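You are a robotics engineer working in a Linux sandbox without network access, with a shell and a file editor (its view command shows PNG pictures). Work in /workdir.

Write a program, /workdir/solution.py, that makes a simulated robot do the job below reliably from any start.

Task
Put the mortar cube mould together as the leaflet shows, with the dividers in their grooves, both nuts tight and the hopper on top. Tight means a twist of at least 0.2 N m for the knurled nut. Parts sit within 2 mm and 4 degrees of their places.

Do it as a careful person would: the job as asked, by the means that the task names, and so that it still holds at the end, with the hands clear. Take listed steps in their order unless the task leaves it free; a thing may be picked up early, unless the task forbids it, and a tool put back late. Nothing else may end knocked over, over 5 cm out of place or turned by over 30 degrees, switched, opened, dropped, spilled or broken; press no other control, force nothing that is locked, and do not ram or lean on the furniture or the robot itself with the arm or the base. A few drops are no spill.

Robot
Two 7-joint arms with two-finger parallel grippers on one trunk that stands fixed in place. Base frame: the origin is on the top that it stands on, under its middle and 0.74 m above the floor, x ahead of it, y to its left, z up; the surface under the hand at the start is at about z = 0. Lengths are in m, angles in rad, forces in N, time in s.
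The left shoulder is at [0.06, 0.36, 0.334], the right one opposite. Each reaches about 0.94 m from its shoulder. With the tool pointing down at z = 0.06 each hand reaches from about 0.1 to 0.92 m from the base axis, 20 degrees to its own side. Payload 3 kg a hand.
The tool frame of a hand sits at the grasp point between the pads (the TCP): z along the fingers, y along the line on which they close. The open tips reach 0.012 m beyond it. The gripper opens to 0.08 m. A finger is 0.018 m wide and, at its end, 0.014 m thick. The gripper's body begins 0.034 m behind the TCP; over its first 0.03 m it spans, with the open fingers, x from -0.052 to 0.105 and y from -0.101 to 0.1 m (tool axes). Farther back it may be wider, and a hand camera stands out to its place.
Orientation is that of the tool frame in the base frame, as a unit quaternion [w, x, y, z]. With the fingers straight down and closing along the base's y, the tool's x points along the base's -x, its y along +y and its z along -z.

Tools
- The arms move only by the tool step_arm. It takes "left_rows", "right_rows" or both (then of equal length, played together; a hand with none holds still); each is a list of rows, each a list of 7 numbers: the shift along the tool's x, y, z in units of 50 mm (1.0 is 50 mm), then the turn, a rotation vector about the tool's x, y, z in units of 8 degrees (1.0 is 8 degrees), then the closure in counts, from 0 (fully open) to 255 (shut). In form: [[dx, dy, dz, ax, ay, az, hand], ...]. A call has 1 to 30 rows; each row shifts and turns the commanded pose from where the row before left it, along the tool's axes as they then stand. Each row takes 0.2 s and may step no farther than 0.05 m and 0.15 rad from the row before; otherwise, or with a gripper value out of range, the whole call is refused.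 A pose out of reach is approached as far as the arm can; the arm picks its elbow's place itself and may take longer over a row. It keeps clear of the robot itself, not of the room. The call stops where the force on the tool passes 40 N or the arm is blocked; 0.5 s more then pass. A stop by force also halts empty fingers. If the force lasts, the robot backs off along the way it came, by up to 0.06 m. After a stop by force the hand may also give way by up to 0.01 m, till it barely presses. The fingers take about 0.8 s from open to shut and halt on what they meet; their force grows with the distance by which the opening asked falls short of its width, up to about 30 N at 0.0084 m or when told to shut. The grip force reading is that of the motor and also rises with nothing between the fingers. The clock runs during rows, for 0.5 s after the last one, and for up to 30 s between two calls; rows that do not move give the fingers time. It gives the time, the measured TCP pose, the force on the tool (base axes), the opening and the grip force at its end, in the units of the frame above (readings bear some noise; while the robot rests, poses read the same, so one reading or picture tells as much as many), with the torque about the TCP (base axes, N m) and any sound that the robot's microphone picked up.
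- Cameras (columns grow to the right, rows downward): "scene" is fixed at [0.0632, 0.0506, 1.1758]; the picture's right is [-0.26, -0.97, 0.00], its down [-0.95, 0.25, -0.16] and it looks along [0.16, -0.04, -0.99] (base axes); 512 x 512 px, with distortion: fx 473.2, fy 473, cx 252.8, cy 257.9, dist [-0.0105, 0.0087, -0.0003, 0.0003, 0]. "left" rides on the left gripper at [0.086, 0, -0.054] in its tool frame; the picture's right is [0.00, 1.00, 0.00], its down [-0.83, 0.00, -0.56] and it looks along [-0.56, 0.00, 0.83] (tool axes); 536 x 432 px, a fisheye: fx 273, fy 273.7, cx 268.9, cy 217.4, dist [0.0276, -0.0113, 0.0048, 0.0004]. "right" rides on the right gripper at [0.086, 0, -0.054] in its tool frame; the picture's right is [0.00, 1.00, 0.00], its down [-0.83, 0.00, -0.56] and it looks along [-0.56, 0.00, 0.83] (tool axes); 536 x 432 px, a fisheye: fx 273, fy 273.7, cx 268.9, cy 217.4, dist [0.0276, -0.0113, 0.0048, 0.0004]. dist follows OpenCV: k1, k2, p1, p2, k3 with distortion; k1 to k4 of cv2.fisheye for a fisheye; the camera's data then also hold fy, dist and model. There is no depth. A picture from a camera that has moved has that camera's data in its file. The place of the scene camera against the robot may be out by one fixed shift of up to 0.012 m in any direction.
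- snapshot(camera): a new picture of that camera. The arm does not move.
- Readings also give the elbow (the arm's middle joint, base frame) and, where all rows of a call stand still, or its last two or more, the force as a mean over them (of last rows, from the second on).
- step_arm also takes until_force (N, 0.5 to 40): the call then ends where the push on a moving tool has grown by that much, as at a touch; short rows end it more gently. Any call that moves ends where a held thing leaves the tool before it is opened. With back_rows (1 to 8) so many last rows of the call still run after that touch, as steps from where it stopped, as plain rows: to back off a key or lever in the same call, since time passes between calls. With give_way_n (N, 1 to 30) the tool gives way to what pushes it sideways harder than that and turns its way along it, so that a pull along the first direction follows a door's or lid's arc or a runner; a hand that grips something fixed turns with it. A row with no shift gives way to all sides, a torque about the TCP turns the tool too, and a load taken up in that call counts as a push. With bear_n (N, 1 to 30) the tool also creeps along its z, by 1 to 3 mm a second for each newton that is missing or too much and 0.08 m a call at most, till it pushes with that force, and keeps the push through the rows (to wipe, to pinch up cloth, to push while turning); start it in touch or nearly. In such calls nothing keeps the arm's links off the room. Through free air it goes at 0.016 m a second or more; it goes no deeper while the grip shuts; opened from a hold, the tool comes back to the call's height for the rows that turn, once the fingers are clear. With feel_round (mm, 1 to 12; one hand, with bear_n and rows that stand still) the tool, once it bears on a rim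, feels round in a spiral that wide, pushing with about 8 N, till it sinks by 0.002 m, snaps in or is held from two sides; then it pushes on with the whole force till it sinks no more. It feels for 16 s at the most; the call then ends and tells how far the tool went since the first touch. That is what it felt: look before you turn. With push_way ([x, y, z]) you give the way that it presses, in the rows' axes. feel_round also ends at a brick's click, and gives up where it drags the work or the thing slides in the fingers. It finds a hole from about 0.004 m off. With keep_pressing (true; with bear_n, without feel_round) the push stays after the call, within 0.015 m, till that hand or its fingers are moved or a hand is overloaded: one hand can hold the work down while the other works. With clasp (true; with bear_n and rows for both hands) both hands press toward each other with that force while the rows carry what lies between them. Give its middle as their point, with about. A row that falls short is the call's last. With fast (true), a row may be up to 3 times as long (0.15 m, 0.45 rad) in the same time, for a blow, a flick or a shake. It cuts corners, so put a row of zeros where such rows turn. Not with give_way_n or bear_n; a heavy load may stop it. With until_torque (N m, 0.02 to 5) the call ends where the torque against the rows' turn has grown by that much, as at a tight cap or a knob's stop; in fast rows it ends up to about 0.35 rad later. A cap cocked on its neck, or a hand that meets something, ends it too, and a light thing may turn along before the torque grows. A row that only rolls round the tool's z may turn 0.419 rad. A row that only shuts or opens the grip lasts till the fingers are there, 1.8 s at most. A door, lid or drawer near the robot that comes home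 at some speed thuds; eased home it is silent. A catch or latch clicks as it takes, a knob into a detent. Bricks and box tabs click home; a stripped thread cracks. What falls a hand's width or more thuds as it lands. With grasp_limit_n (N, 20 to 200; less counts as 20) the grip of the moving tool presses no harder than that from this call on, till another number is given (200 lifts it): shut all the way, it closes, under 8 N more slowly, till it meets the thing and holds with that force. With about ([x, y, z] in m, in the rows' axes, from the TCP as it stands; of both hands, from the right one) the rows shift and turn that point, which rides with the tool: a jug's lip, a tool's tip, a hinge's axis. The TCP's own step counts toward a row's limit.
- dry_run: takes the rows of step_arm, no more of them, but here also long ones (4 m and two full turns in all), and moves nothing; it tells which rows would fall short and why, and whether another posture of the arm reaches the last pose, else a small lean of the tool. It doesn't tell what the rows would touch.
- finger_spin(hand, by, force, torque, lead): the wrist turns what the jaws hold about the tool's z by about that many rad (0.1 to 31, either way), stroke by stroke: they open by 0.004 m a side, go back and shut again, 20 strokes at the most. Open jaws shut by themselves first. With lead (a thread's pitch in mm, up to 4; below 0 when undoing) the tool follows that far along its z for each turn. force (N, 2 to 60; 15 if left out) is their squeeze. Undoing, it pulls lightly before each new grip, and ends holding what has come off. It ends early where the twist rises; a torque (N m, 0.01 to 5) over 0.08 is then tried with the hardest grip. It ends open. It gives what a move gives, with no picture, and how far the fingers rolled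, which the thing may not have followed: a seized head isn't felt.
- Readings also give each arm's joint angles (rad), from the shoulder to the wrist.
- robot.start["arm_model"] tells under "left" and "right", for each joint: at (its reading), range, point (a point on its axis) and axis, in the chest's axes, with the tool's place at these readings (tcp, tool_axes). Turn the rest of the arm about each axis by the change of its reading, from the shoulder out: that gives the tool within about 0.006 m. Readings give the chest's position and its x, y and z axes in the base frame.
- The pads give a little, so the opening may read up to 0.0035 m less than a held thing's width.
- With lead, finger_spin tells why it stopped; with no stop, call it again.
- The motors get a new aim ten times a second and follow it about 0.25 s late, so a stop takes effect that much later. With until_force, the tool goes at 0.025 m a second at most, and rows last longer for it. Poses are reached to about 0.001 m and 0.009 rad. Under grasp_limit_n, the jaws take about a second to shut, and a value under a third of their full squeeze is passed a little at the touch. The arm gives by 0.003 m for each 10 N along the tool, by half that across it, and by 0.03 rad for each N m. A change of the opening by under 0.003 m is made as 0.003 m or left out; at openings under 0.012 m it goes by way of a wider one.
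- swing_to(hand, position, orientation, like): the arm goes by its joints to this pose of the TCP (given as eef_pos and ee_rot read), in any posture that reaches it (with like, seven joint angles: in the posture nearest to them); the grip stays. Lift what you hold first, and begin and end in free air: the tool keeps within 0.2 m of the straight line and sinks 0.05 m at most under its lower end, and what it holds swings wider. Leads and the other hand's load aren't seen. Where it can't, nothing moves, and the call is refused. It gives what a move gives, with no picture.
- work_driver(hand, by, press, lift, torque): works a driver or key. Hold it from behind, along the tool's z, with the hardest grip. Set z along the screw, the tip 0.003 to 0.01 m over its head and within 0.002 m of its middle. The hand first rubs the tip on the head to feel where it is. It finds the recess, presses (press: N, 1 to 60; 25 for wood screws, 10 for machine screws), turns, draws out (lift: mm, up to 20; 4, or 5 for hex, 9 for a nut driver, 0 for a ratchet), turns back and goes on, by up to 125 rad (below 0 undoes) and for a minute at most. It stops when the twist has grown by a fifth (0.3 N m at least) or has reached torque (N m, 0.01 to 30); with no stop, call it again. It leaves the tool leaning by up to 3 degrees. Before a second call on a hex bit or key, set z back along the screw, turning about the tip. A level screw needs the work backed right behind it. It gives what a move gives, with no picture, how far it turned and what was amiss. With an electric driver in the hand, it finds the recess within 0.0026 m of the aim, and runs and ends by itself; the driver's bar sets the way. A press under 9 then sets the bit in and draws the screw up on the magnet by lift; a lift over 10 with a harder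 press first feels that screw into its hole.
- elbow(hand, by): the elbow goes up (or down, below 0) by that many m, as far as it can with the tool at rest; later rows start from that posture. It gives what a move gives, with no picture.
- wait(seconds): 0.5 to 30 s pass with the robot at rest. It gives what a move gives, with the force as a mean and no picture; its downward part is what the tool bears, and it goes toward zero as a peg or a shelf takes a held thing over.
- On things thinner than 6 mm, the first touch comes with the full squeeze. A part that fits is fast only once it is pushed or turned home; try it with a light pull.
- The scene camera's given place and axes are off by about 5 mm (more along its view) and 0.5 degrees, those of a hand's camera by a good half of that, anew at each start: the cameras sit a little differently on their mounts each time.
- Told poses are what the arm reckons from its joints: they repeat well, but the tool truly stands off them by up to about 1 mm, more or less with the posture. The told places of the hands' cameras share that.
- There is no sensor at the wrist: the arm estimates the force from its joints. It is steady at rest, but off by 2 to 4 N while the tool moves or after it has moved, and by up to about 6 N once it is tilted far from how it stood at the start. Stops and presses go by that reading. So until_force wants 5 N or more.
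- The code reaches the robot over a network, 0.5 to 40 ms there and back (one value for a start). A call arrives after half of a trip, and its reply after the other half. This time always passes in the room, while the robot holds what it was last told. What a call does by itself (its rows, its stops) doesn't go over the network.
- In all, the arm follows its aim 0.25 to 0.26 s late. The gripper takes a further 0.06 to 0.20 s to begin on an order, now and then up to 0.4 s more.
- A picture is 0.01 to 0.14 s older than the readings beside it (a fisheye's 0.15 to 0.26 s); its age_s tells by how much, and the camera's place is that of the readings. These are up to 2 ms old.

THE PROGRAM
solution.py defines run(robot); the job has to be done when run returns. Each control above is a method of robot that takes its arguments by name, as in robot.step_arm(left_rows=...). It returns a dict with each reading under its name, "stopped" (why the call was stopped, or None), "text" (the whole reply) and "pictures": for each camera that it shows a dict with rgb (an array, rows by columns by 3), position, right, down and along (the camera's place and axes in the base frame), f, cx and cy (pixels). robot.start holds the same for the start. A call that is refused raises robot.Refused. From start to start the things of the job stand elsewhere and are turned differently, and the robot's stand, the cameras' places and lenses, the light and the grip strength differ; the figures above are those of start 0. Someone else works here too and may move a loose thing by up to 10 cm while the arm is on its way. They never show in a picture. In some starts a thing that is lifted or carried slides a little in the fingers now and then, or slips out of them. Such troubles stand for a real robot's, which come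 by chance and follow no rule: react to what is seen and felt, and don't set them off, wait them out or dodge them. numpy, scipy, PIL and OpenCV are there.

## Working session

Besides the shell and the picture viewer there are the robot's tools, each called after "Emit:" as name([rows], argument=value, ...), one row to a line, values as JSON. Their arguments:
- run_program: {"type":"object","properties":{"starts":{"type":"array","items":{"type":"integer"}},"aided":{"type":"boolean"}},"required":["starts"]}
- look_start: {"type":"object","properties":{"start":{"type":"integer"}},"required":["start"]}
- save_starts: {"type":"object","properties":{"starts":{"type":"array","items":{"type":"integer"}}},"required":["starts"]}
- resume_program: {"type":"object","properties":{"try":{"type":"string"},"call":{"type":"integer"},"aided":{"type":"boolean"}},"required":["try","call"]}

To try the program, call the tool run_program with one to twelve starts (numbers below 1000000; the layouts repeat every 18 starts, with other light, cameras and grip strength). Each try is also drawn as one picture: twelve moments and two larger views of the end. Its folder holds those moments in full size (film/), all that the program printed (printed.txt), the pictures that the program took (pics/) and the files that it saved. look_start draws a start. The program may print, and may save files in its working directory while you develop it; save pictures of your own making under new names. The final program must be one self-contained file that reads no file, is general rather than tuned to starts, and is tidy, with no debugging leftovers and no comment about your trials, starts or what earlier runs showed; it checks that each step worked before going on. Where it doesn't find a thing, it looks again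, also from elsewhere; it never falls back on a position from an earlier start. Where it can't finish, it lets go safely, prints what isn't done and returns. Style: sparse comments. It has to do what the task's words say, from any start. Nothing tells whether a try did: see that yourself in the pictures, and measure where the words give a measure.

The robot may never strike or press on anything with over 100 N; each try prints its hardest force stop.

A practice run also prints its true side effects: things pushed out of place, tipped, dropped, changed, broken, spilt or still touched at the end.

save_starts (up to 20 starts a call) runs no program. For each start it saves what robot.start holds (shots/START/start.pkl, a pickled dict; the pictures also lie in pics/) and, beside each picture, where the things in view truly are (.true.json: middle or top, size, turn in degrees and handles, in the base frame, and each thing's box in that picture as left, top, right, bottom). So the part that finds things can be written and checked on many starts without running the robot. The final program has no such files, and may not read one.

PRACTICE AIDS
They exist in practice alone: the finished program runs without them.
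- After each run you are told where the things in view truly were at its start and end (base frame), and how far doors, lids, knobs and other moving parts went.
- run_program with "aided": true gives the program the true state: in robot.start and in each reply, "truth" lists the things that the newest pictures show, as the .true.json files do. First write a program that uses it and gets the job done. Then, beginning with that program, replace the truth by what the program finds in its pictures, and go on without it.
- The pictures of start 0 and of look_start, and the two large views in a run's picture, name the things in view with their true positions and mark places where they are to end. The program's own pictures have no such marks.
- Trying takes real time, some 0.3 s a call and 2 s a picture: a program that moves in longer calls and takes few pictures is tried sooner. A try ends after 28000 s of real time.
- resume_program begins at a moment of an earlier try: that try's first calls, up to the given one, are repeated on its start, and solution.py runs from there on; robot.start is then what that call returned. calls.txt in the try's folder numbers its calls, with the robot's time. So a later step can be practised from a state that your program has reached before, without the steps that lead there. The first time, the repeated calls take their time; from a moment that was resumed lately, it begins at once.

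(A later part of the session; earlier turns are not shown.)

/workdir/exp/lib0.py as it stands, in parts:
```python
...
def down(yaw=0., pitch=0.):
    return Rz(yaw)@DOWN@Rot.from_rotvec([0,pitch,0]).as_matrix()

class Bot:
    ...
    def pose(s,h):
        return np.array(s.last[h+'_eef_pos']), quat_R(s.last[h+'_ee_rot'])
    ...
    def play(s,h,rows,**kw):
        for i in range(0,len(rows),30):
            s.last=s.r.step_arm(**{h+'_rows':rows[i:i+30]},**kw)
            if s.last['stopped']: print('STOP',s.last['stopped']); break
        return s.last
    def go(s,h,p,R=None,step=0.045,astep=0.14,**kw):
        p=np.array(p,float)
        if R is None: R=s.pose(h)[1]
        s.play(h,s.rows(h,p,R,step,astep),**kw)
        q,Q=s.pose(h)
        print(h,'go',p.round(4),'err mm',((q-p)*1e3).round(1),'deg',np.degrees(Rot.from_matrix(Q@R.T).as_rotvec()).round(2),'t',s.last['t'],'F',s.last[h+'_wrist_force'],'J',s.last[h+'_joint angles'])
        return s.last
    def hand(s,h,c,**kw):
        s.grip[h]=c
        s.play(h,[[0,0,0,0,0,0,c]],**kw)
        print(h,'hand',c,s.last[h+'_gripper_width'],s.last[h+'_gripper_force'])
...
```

```bash
cd /workdir; ls runs/002_start0 runs/002_start0/*/; cut -c1-700 runs/002_start0/printed.txt; cat runs/002_start0/calls.txt | cut -c1-200 | head -20
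```

```text
runs/002_start0:
a0.pkl
calls.txt
film
film.png
leaf0.pkl
leaf1.pkl
leaf2.pkl
leaf3.pkl
p0.pkl
p1.pkl
p2.pkl
p3.pkl
p4.pkl
p5.pkl
p6.pkl
pics
printed.txt
q0.pkl
q1.pkl
q2.pkl
solution.py

runs/002_start0/film/:
00_0s.png
01_6s.png
02_6s.png
03_12s.png
04_17s.png
05_17s.png
06_23s.png
07_23s.png
08_29s.png
09_36s.png
10_36s.png
11_36s.png

runs/002_start0/pics/:
000_left.json
000_left.png
000_right.json
000_right.png
000_scene.json
000_scene.png
002_left.json
002_left.png
004_right.json
004_right.png
007_right.json
007_right.png
009_right.json
009_right.png
011_right.json
011_right.png
015_right.json
015_right.png
017_right.json
017_right.png
020_right.json
020_right.png
022_right.json
022_right.png
025_right.json
025_right.png
027_right.json
027_right.png
029_right.json
029_right.png
033_left.json
033_left.png
035_left.json
035_left.png
038_left.json
038_left.png
/workdir/runs/002_start0 ['.link', 'solution.py', 'printed.txt', 'pics'] True 3.13.15 (main, Aug  5 2026, 12:25:43) [GCC 15.3.0]
['Refused', 'start']
left go [0.45 0.3  0.3 ] err mm [ 0.1 -0.5  0. ] deg [ 0.   -0.11  0.  ] t 2.1 F [0.6, -1.1, -0.4] J [0.094, -0.431, 0.058, 2.601, 0.03, 0.97, 0.131]
t: 2.1
left_eef_pos: [0.4501, 0.2995, 0.3]
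left_ee_rot: [0.001, 0.0, 1.0, 0.0]
left_wrist_force: [0.6, -1.1, -0.4]
left_torque: [0.16, 0.07, 0.06]
left_gripper_width: 0.0801
left_gripper_force: 0.1
left_joint angles: [0.094, -0.431, 0.058, 2.601, 0.03, 0.97, 0.131]
left_elbow: [0.0031, 0.361, 0.6558]
right_eef_pos: [0.4886, -0.1858, 0.262]
right_ee_rot: [0.0, 0.0, 1.0, 0.0]
right_wrist_force: [0.9, -1.5, 2.0]
right_torque: [0.19, 0.07, -0.09]
right_gripper_width: 0.0801
right_gripper_force: 0.1
right_joint angles: [0.302, -0.161, 0.084, 2.447, 0.017, 0.855, 0.372]
right_elbow: [0.0871, -0.3439, 0.6591]
left joints allow a turn about the tool's z of: [4.538, -2.793]
chest position: [0.0001, 0.0, 0.334]
chest axes: [[1.0, 0.0, 0.0], [0.0, 1.0, 0.0], [0.0, 0.0, 1.0]]
dict_keys(['stopped', 'text', 't', 'left_eef_pos', 'left_ee_rot', 'left_wrist_force', 'left_torque', 'left_gripper_width', 'left_gripper_force', 'left_joint angles', 'left_elbow', 'right_eef_pos', 'right_ee_rot', 'right_wrist_force', 'right_torque', 'right_gripper_width', 'right_gripper_force', 'right_joint angles', 'right_elbow', "left joints allow a turn about the tool's z of", 'chest position', 'chest axes', 'truth', 'pictures']) dict_keys([])
taken dict_keys(['stopped', 'text', 'taken', 'truth', 'pictures'])
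right go [0.55 0.04 0.26] err mm [-0.3 -0.6  0.5] deg [0. 0. 0.] t 4.6 F [1.4, -0.5, -0.2] J [0.475, 0.326, 0.229, 1.831, -0.087, 0.997, 0.74]
right go [ 0.55 -0.05  0.26] err mm [ 0.5  0.1 -0.8] deg [0. 0. 0.] t 6.4 F [0.7, 0.6, -1.0] J [0.377, 0.176, 0.194, 2.04, -0.042, 0.929, 0.593]
right go [ 0.55 -0.14  0.26] err mm [-0.3  0.4  1.1] deg [0.11 0.   0.11] t 7.5 F [-0.5, 0.6, 0.8] J [0.288, 0.051, 0.136, 2.201, -0.007, 0.888, 0.426]
right go [ 0.5  -0.05  0.16] err mm [ 0.5  0.5 -0.3] deg [-0.11  0.    0.  ] t 8.9 F [0.7, -3.2, 0.0] J [0.408, 0.237, 0.204, 2.258, -0.082, 0.653, 0.672]
right go [ 0.45 -0.05  0.25] err mm [-0.1 -0.8 -0.6] deg [ 0.   -0.11  0.  ] t 10.1 F [3.5, -1.8, -0.5] J [0.421, -0.042, 0.25, 2.349, 0.012, 0.833, 0.661]
right go [0.305  0.008  0.1635] err mm [-0.4  0.8  0.3] deg [0. 0. 0.] t 11.6 F [1.6, -0.5, 1.5] J [0.567, -0.012, 0.419, 2.587, 0.007, 0.565, 0.981]
right go [ 0.3498 -0.0452  0.1635] err mm [0.4 0.  0.5] deg [0.09 0.07 0.13] t 14.1 F [0.0, 1.2, 0.4] J [0.522, -0.049, 0.309, 2.634, 0.033, 0.555, -0.602]
right go [0.1928 0.04   0.1486] err mm [-0.1  0.4  0.7] deg [-0.23  0.23 -0.34] t 16.9 F [2.7, -2.2, 1.6] J [0.648, -0.026, 0.607, 2.655, 0.035, 0.515, 1.232]
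right go [ 0.27  -0.25   0.142] err mm [-12.9  57.4   0.5] deg [ 0.11 -0.11 -0.23] t 20.1 F [0.6, -0.9, 0.0] J [-0.281, -1.721, 1.538, 3.033, 1.555, 1.723, -0.169]
right go [ 0.2866 -0.2258  0.142 ] err mm [-0.5  0.2  0.1] deg [-0.28  0.19  0.1 ] t 22.5 F [1.8, 0.4, -0.2] J [-0.449, -1.417, 1.457, 3.019, 1.435, 1.433, 0.873]
right go [ 0.4198 -0.311   0.1486] err mm [ 0.6  1.  -0.2] deg [ 0.34 -0.23  0.46] t 25.5 F [-0.2, -0.4, -0.2] J [-1.147, -0.85, 1.463, 2.74, 1.159, 0.958, -0.663]
right go [ 0.4618 -0.074   0.0971] err mm [ 0.4 -0.2 -1.7] deg [-0.34  0.11 -0.46] t 27.4 F [0.3, -2.2, 0.4] J [-1.196, -0.965, 1.859, 2.311, 1.241, 0.981, -0.164]
right go [ 0.4  -0.3   0.25] err mm [ 0.9 -1.1 -0.1] deg [ 0.23 -0.11  0.11] t 29.4 F [1.6, 1.7, -1.7] J [-0.878, -0.972, 1.052, 2.742, 0.88, 1.204, -0.51]
left go [0.5644 0.338  0.0888] err mm [-0.5 -0.3 -0.3] deg [-0.11  0.11  0.  ] t 31.2 F [-0.9, -0.3, -0.2] J [0.033, 0.323, 0.01, 2.379, -0.005, 0.443, 0.049]
left go [0.5864 0.42   0.0888] err mm [-0.3  0.2  0.4] deg [-0.23  0.    0.  ] t 32.1 F [-0.1, 0.1, 0.6] J [-0.098, 0.37, -0.016, 2.292, 0.019, 0.482, -0.129]
left go [0.2435 0.3546 0.0971] err mm [72.9 13.4 -2.1] deg [ 0.33 -0.52 -4.52] t 36.1 F [0.7, 0.8, -0.2] J [2.096, 0.949, -1.573, 3.035, 1.499, 0.944, -0.616]
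{'stopped': None, 'text': "left hand would fall short: row 1 (row 1: the arm would meet the robot's body; short by 0.049 m and 0.0 rad; another posture of the arm reaches the last pose)", 'left hand would fall short': "row 1 (row 1: the arm would meet the robot's body; short by 0.049 m and 0.0 rad; another posture of the arm reaches the last pose)", 'truth': [{'name': 'mould base', 'centre': [0.359, 0.008, 0.038], 'size': [0.24, 0.15, 0.076], 'yaw': -97.0, 'tilt': 0, 'foot_top_z': [0.0, 0.076]}, {'name': 'mould middle wall', 'centre': [0.254, 0.052, 0.02], 'size': [0.218, 0.014, 0.04], 'yaw': -98.0, 'tilt': 0, 'foot_top_z': [0.0, 0.04]}, {'name': 'mould side wall', 'centre': [0.205, 0.033, 0
1 2.1 s step_arm
2 2.1 s snapshot
3 4.6 s step_arm
4 4.7 s snapshot
5 6.4 s step_arm
6 6.4 s snapshot
7 7.5 s step_arm
8 7.6 s snapshot
9 8.9 s step_arm
10 8.9 s snapshot
11 10.1 s step_arm
12 11.6 s step_arm
13 11.6 s snapshot
14 14.1 s step_arm
15 14.2 s snapshot
16 16.9 s step_arm
17 17.0 s snapshot
18 20.1 s step_arm
19 20.2 s snapshot
20 22.5 s step_arm
```

View /workdir/runs/002_start0/film.png

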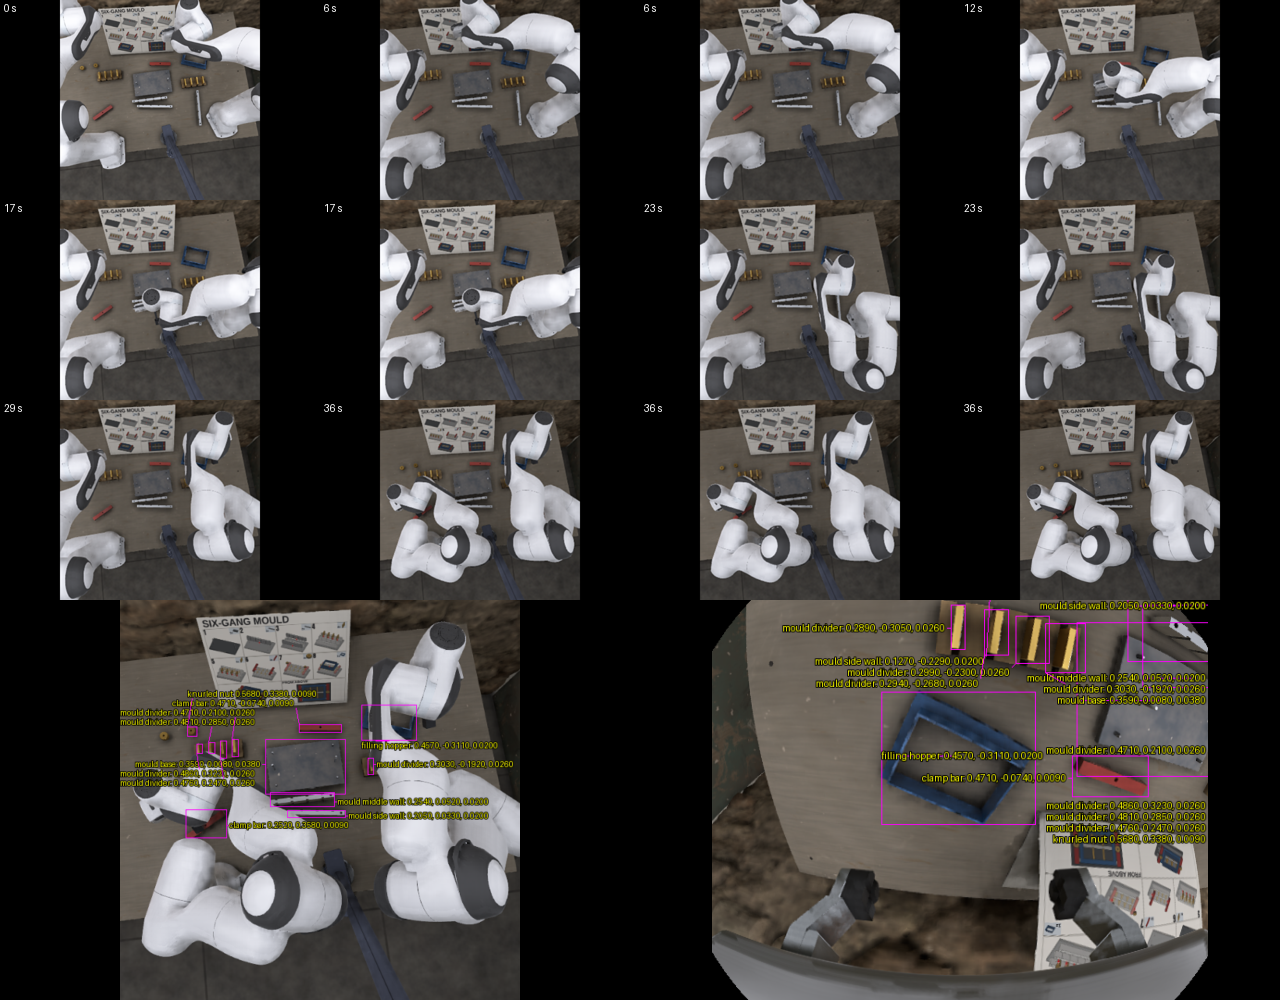

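```bash
cd /workdir; cat > tmp/mont.py <<'E'
import cv2,numpy as np,pickle,sys
# usage: mont.py out cols scale files...
out,cols,sc=sys.argv[1],int(sys.argv[2]),float(sys.argv[3])
ims=[]
for f in sys.argv[4:]:
    if f.endswith('.pkl'): im=pickle.load(open(f,'rb'))['rgb'][...,::-1]
    else: im=cv2.imread(f)
    if im.shape[:2]==(432,536): im=im[::-1,::-1]
    im=cv2.resize(np.ascontiguousarray(im),None,fx=sc,fy=sc,interpolation=cv2.INTER_CUBIC)
    cv2.putText(im,f.split('/')[-1],(5,16),0,0.55,(0,255,255),1)
    ims.append(im)
H=max(i.shape[0] for i in ims);W=max(i.shape[1] for i in ims)
ims=[cv2.copyMakeBorder(i,0,H-i.shape[0],0,W-i.shape[1],0) for i in ims]
while len(ims)%cols: ims.append(np.zeros_like(ims[0]))
cv2.imwrite(out,np.vstack([np.hstack(ims[r:r+cols]) for r in range(0,len(ims),cols)]))
E
R=runs/002_start0; python3 tmp/mont.py tmp/m.png 2 1.8 $R/leaf{0,1,2,3}.pkl;  python3 tmp/mont.py tmp/m1.png 2 1.8 $R/p{0,1,2,4}.pkl;  python3 tmp/mont.py tmp/m2.png 2 1.8 $R/p{5,6}.pkl $R/q{0,1}.pkl
```

```text
(no output)
```

View /workdir/tmp/m.png

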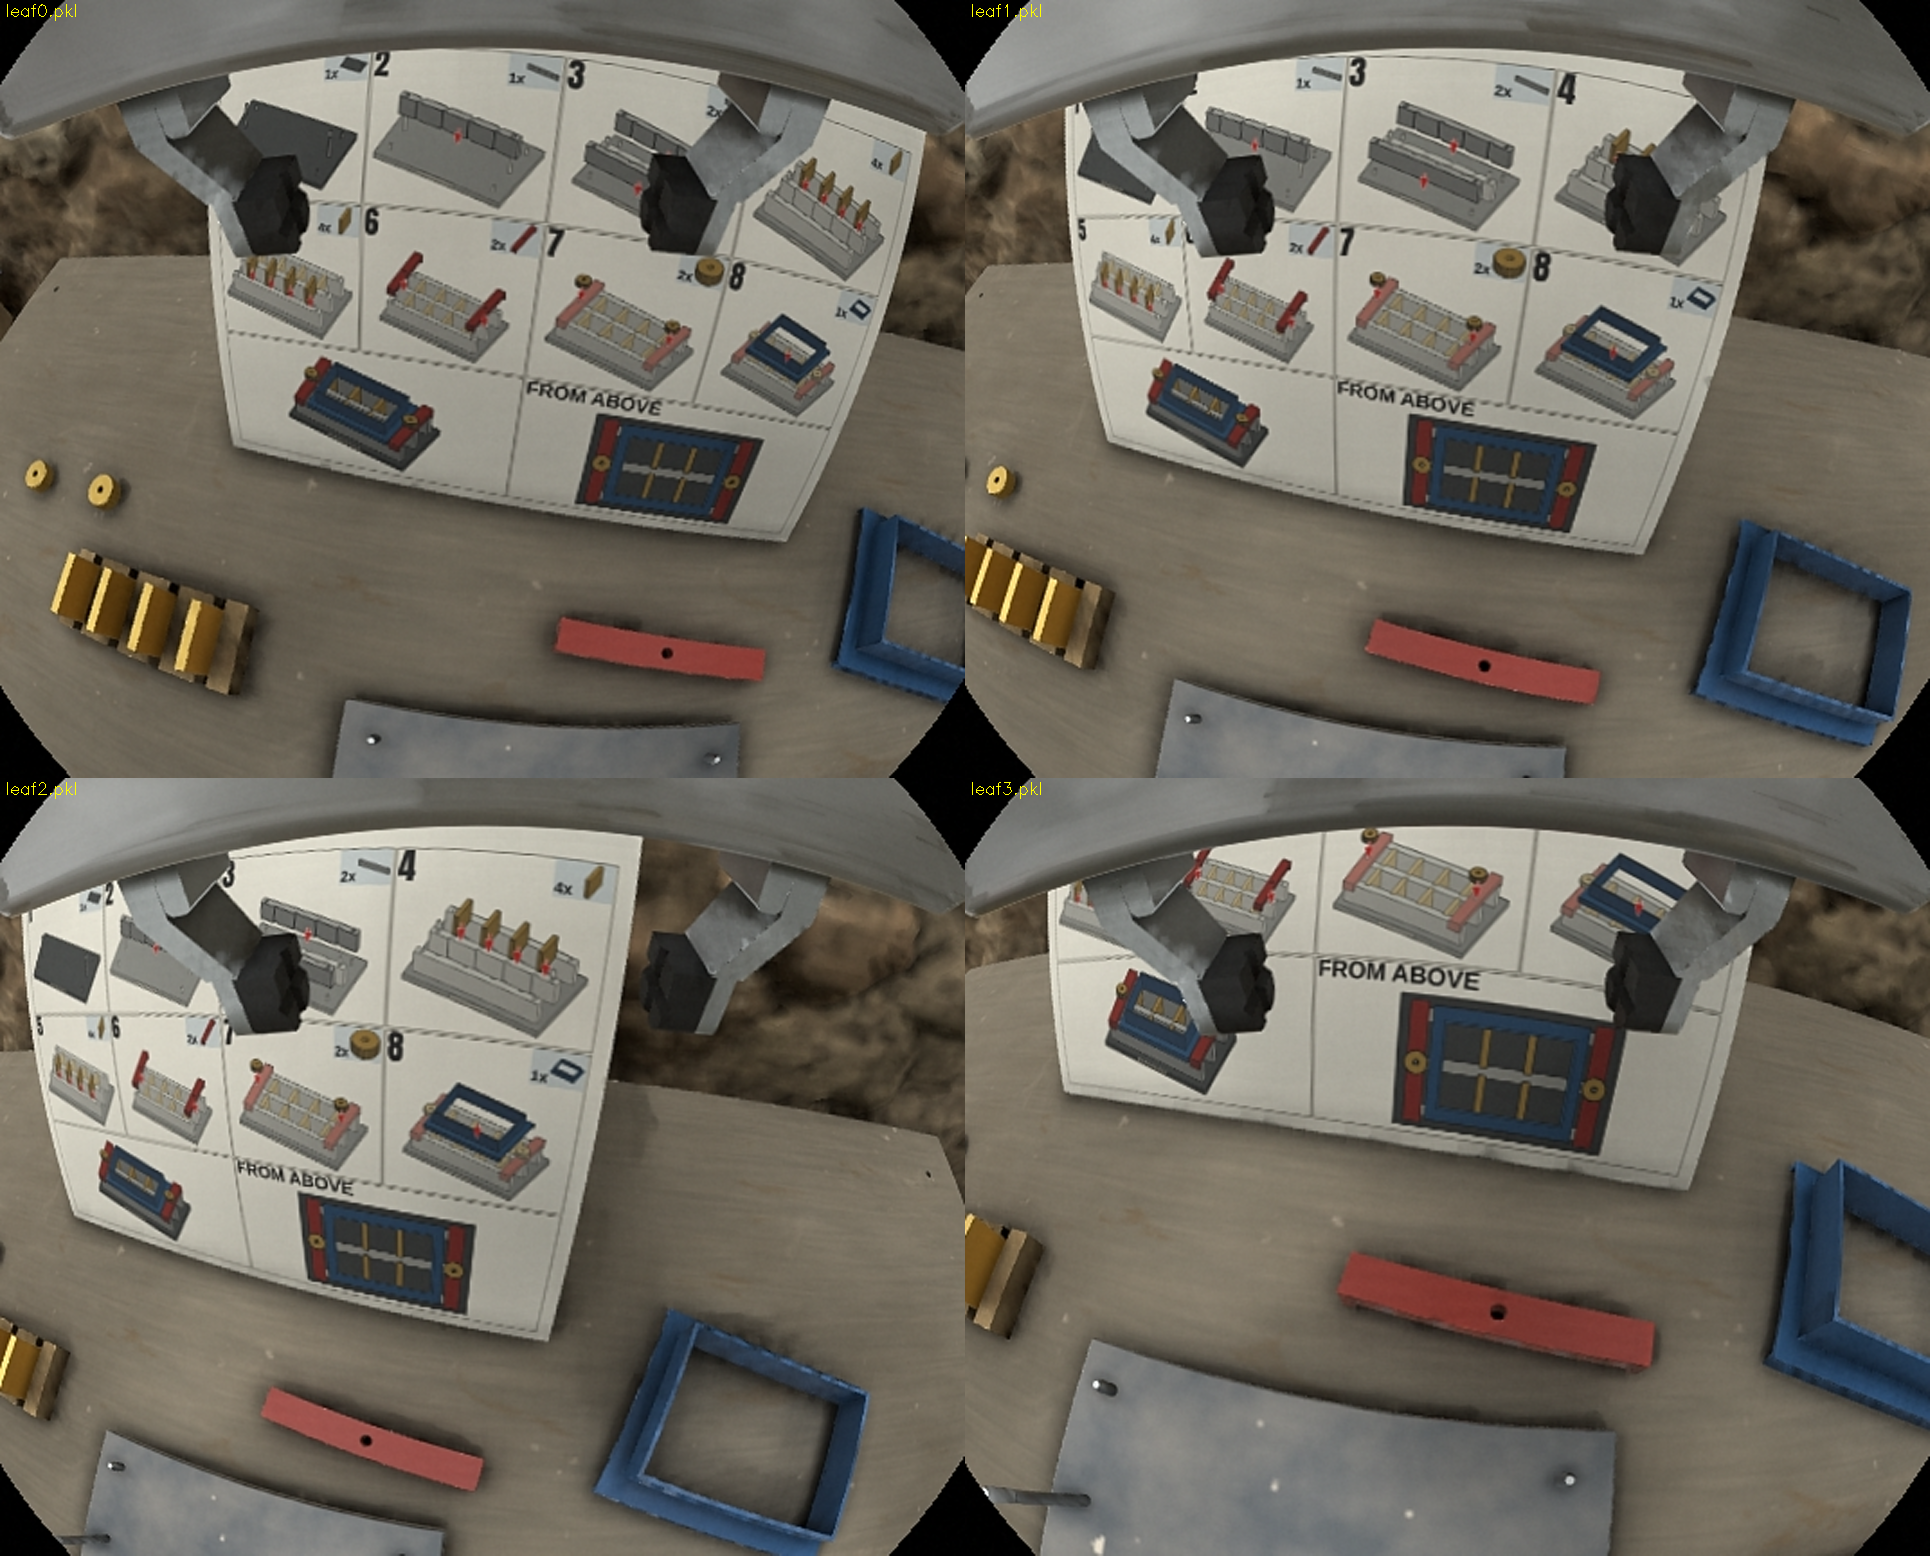

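View /workdir/tmp/m1.png

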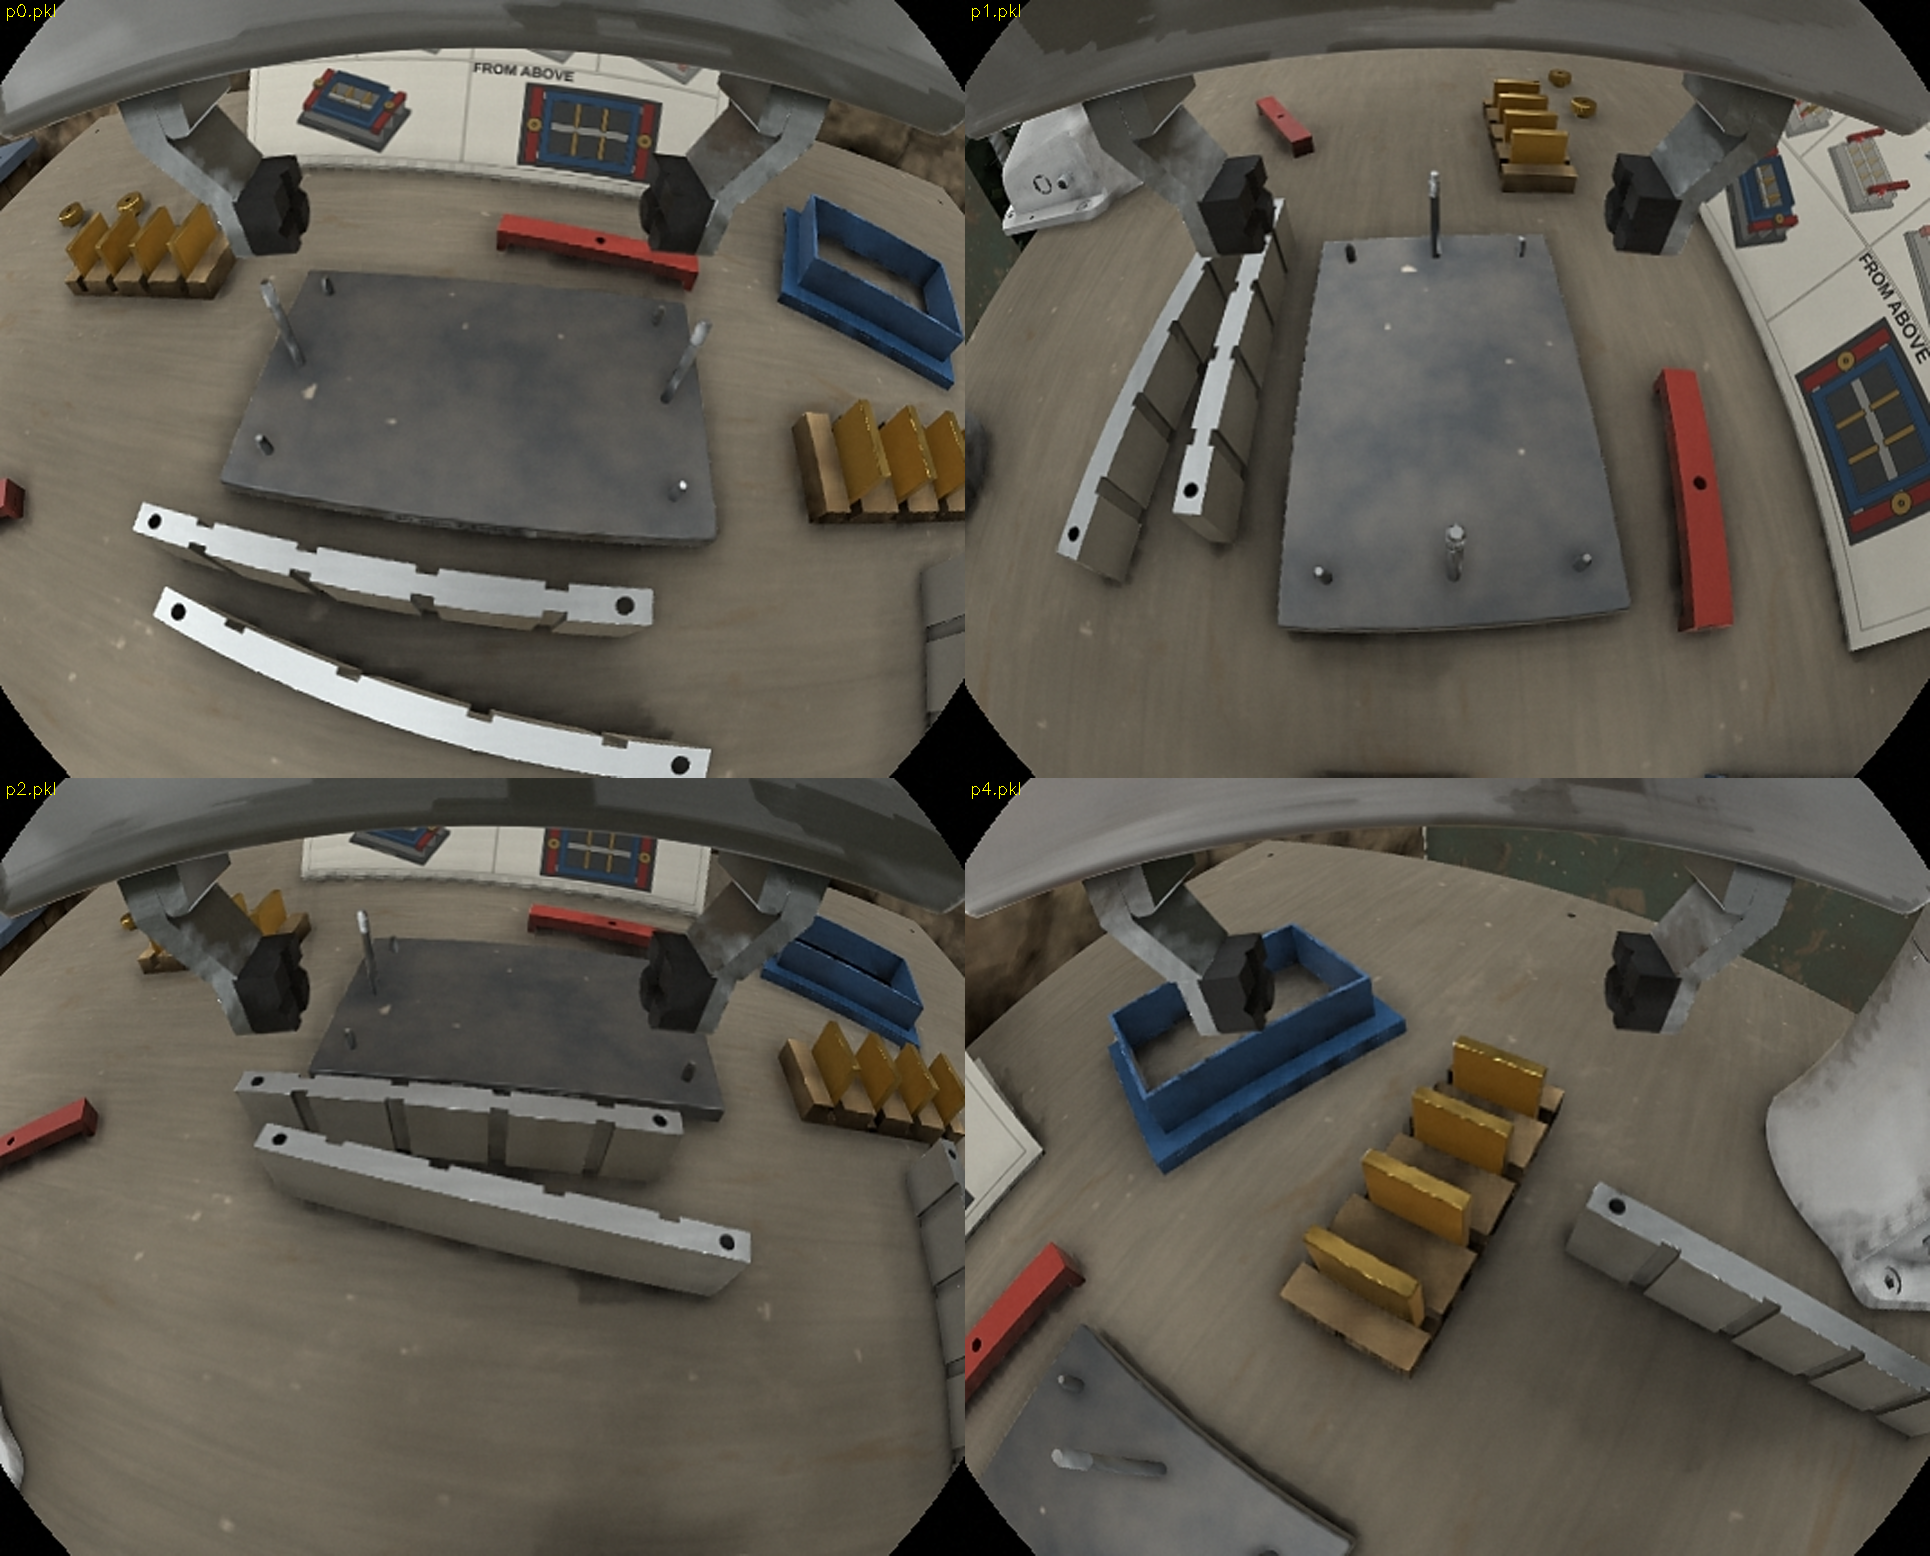

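View /workdir/tmp/m2.png

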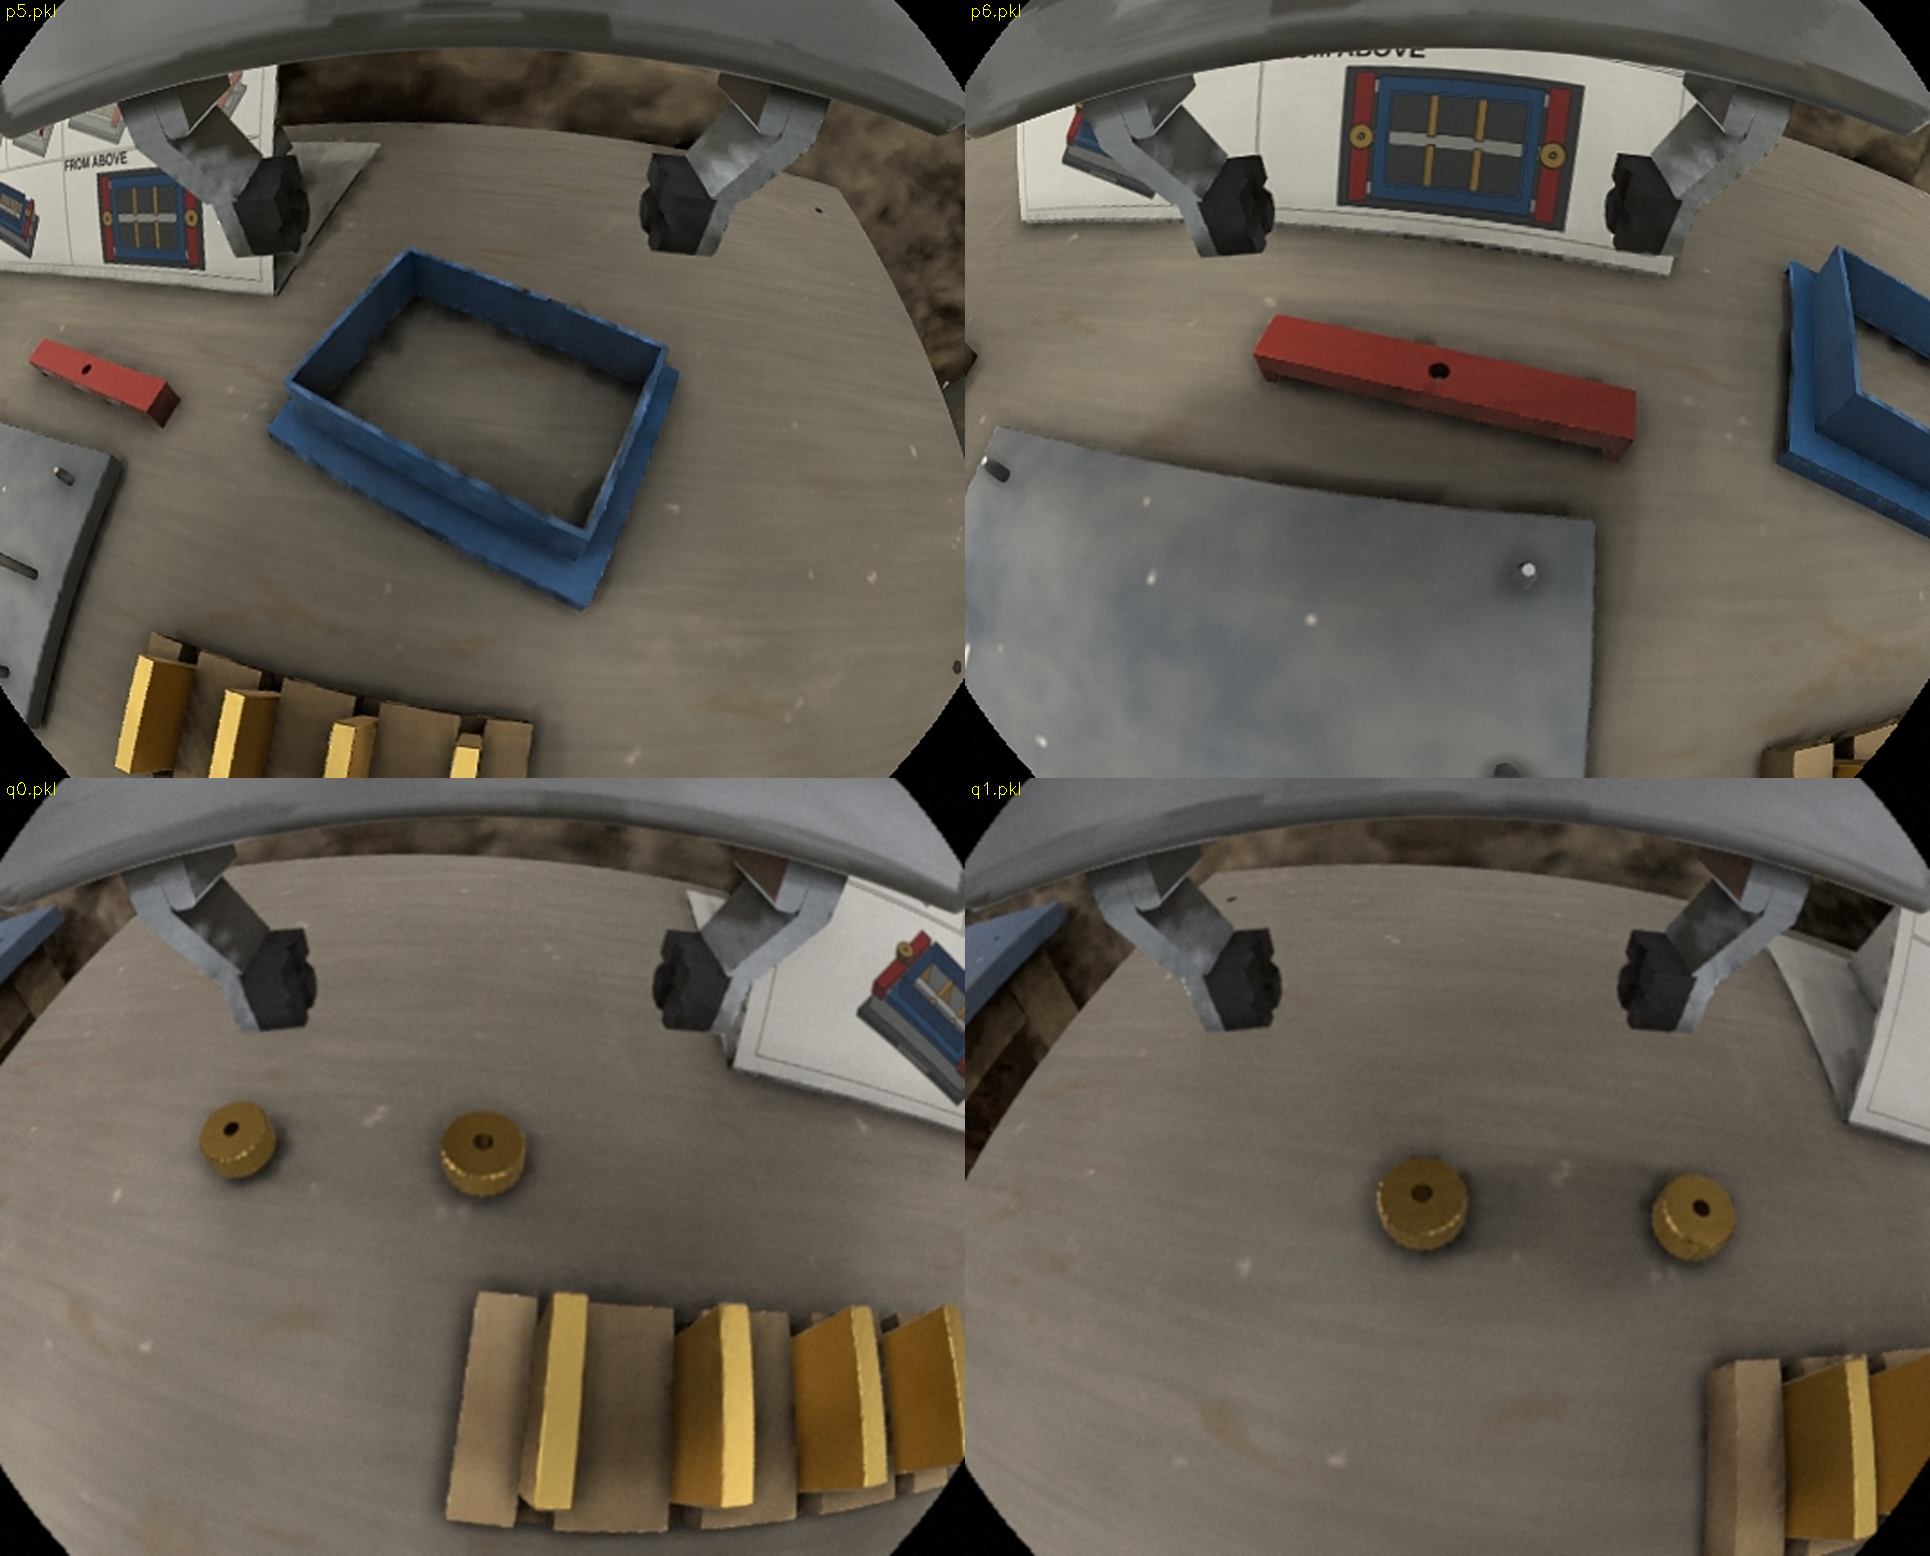

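```bash
cd /workdir; cat > exp/e2.py <<'E'
def run(robot):
    b=Bot(robot)
    np.set_printoptions(suppress=True,linewidth=200)
    h='right'
    b.go('left',[.35,.55,.30],down())
    t0=time.time()
    b.go(h,[.36,0,.15],down())
    p0,R0=b.pose(h)
    def rep(tag):
        p,R=b.pose(h); print(tag,((p-p0)*1e3).round(1),np.degrees(Rot.from_matrix(R@R0.T).as_rotvec()).round(2),b.last['t'],b.last[h+'_wrist_force'])
    for i in range(3):
        b.play(h,[[0]*7]); rep('zero')
    b.last=robot.wait(seconds=1); rep('wait')
    for ax in range(3):
        for sg in (1,-1):
            for i in range(5):
                r=[0]*7; r[ax]=sg*0.3/50
                b.play(h,[r]); rep(f'ax{ax} {sg*.3}')
    for sg in (1,-1):
        for i in range(5):
            r=[0]*7; r[5]=sg*0.15/8
            b.play(h,[r]); rep(f'roll {sg*.15}')
    for sg in (1,-1):
        for i in range(4):
            r=[0]*7; r[4]=sg*0.2/8
            b.play(h,[r]); rep(f'pitch {sg*.2}')
    for sg in (1,-1):
        for i in range(4):
            b.play(h,[[0,0,sg*1/50,0,0,0,0]]*10); rep(f'z {sg*10}')
    print('real',time.time()-t0)
    for c in (100,150,200,220,240,255,200,0):
        b.hand(h,c); print(b.last['t'])
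    t0=time.time()
    def quat(R):
        q=Rot.from_matrix(R).as_quat(); return [float(q[3]),float(q[0]),float(q[1]),float(q[2])]
    for pos,yaw,like in (([.24,-.30,.15],0,None),([.24,-.30,.15],np.pi,None),([.24,-.30,.15],np.pi,[0.3,0,0,2.7,2.7,-0.4,0]),([.36,0,.15],0,[0.8,0,0,2.5,0,0.6,0.8])):
        try:
            kw={'like':like} if like else {}
            b.last=robot.swing_to(hand=h,position=pos,orientation=quat(down(yaw)),**kw)
            print('swing',b.last['t'],b.last[h+'_eef_pos'],b.last[h+'_ee_rot'],b.last[h+'_joint angles'],b.last['stopped'],b.last['text'][-300:] if yaw==0 else '')
            r=robot.dry_run(right_rows=[[0,0,.5,0,0,0,0]]*5); print(r['text'])
            robot.snapshot(camera='scene')
        except robot.Refused as e: print('refused',e)
    print('real',time.time()-t0)
    r=robot.dry_run(right_rows=[[0,5,0,0,0,0,0],[3,0,0,0,0,0,0],[3,0,0,0,0,0,0],[0,5,0,0,0,0,0]]); print(r['text'])
    r=robot.dry_run(right_rows=[[1,0,0,0,0,0,0]]*14); print(r['text'])
E
cat exp/lib0.py exp/e2.py > solution.py
```

```text
(no output)
```

Emit:
run_program(starts=[0])

```text
start 0: the program ran to its end; ended at 89 s after 84 calls; force stops 0; side effects: none; picture: runs/003_start0/film.png
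truly, at the start (base frame, m): mould base middle [0.359, 0.008, 0.038], turned -97.0 degrees; mould middle wall middle [0.254, 0.052, 0.02], turned -98.0 degrees; mould side wall middle [0.205, 0.033, 0.02], turned -106.0 degrees; mould side wall middle [0.127, -0.229, 0.02], turned -12.0 degrees; mould divider middle [0.486, 0.323, 0.026], turned -97.0 degrees; mould divider middle [0.481, 0.285, 0.026], turned -97.0 degrees; mould divider middle [0.476, 0.247, 0.026], turned -97.0 degrees; mould divider middle [0.471, 0.21, 0.026], turned -97.0 degrees; clamp bar middle [0.471, -0.074, 0.009], turned 165.0 degrees; mould divider middle [0.303, -0.192, 0.026], turned -97.0 degrees; mould divider middle [0.299, -0.23, 0.026], turned -97.0 degrees; mould divider middle [0.294, -0.268, 0.026], turned -97.0 degrees; mould divider middle [0.289, -0.305, 0.026], turned -97.0 degrees; clamp bar middle [0.252, 0.358, 0.009], turned 22.0 degrees; filling hopper middle [0.457, -0.311, 0.02], turned -118.0 degrees; knurled nut middle [0.568, 0.338, 0.009], turned -61.0 degrees
truly, at the end (base frame, m): mould base middle [0.359, 0.008, 0.038], turned -97.0 degrees; mould middle wall middle [0.254, 0.052, 0.02], turned -98.0 degrees; mould side wall middle [0.205, 0.033, 0.02], turned -106.0 degrees; mould side wall middle [0.127, -0.229, 0.02], turned -12.0 degrees; mould divider middle [0.486, 0.323, 0.026], turned -97.0 degrees; mould divider middle [0.481, 0.285, 0.026], turned -97.0 degrees; mould divider middle [0.476, 0.247, 0.026], turned -97.0 degrees; mould divider middle [0.471, 0.21, 0.026], turned -97.0 degrees; clamp bar middle [0.471, -0.074, 0.009], turned 165.0 degrees; mould divider middle [0.303, -0.192, 0.026], turned -97.0 degrees; mould divider middle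 [0.299, -0.23, 0.026], turned -97.0 degrees; mould divider middle [0.294, -0.268, 0.026], turned -97.0 degrees; mould divider middle [0.289, -0.305, 0.026], turned -97.0 degrees; clamp bar middle [0.252, 0.358, 0.009], turned 22.0 degrees; filling hopper middle [0.457, -0.311, 0.02], turned -118.0 degrees; knurled nut middle [0.568, 0.338, 0.009], turned -61.0 degrees
 -10 [  0.4  -0.3 -20.1] [0.23 0.   0.  ] 59.0 [2.0, 0.2, -0.8]
z -10 [ 0.4 -0.3 -9.7] [0.23 0.   0.  ] 61.5 [2.1, -1.0, -0.2]
z -10 [0.2 0.3 0.6] [0.23 0.   0.  ] 64.1 [1.2, -0.8, -0.6]
real 63.07424068450928
right hand 100 0.0491 0.1
65.2
right hand 150 0.033 0.1
66.3
right hand 200 0.0169 0.0
67.5
right hand 220 0.011 0.1
68.4
right hand 240 0.004 0.1
69.3
right hand 255 0.0 23.3
70.6
right hand 200 0.0169 0.0
71.5
right hand 0 0.0801 0.0
72.8
swing 77.5 [0.2395, -0.3004, 0.1499] [-0.001, 0.0, 1.0, 0.001] [1.489, -0.375, -0.937, 2.89, 2.555, -0.559, -2.042] None .3]
right_torque: [0.23, 0.18, -0.16]
right_gripper_width: 0.0801
right_gripper_force: 0.1
right_joint angles: [1.489, -0.375, -0.937, 2.89, 2.555, -0.559, -2.042]
right_elbow: [0.121, -0.436, 0.646]
chest position: [0.0001, 0.0, 0.334]
chest axes: [[1.0, 0.0, 0.0], [0.0, 1.0, 0.0], [0.0, 0.0, 1.0]]
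right hand would fall short: row 2, 3, 4, 5 (row 2: the arm would meet the robot's body; short by 0.015 m and 0.0 rad; no clear posture reaches the last pose from here; it does with the tool turned by [-0.192, 0.192, 0.0] rad about the base axes)
swing 82.4 [0.2393, -0.3001, 0.1501] [-0.001, 1.0, -0.001, 0.0] [1.389, -0.325, -0.867, 2.876, 2.648, -0.534, 0.984] None 
right hand would fall short: row 2, 3, 4, 5 (row 2: the arm would meet the robot's body; short by 0.015 m and 0.0 rad; another posture of the arm reaches the last pose)
swing 83.8 [0.2404, -0.3, 0.15] [-0.001, 1.0, 0.0, 0.0] [1.073, -0.229, -0.635, 2.847, 2.859, -0.496, 0.702] None 
right hand would fall short: row 2, 3, 4, 5 (row 2: the arm would meet the robot's body; short by 0.01 m and 0.0 rad; another posture of the arm reaches the last pose)
swing 88.4 [0.3596, 0.0, 0.15] [0.0, 0.0, 1.0, -0.001] [0.908, 0.087, -0.03, 2.505, 0.002, 0.55, 0.876] None , 2.4]
right_torque: [0.22, 0.18, -0.06]
right_gripper_width: 0.0801
right_gripper_force: 0.1
right_joint angles: [0.908, 0.087, -0.03, 2.505, 0.002, 0.55, 0.876]
right_elbow: [0.13, -0.2753, 0.6419]
chest position: [0.0001, 0.0, 0.334]
chest axes: [[1.0, 0.0, 0.0], [0.0, 1.0, 0.0], [0.0, 0.0, 1.0]]
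every row is in reach
real 18.820885181427002
right hand would fall short: row 3, 4 (row 3: the arm would meet the other arm; short by 0.123 m and 0.0 rad; no clear posture reaches the last pose from here)
right hand would fall short: row 6, 7, 8, 9, 10, 11, 12, 13, 14 (row 6: the arm would meet the robot's body; short by 0.043 m and 0.0 rad; another posture of the arm reaches the last pose)
```

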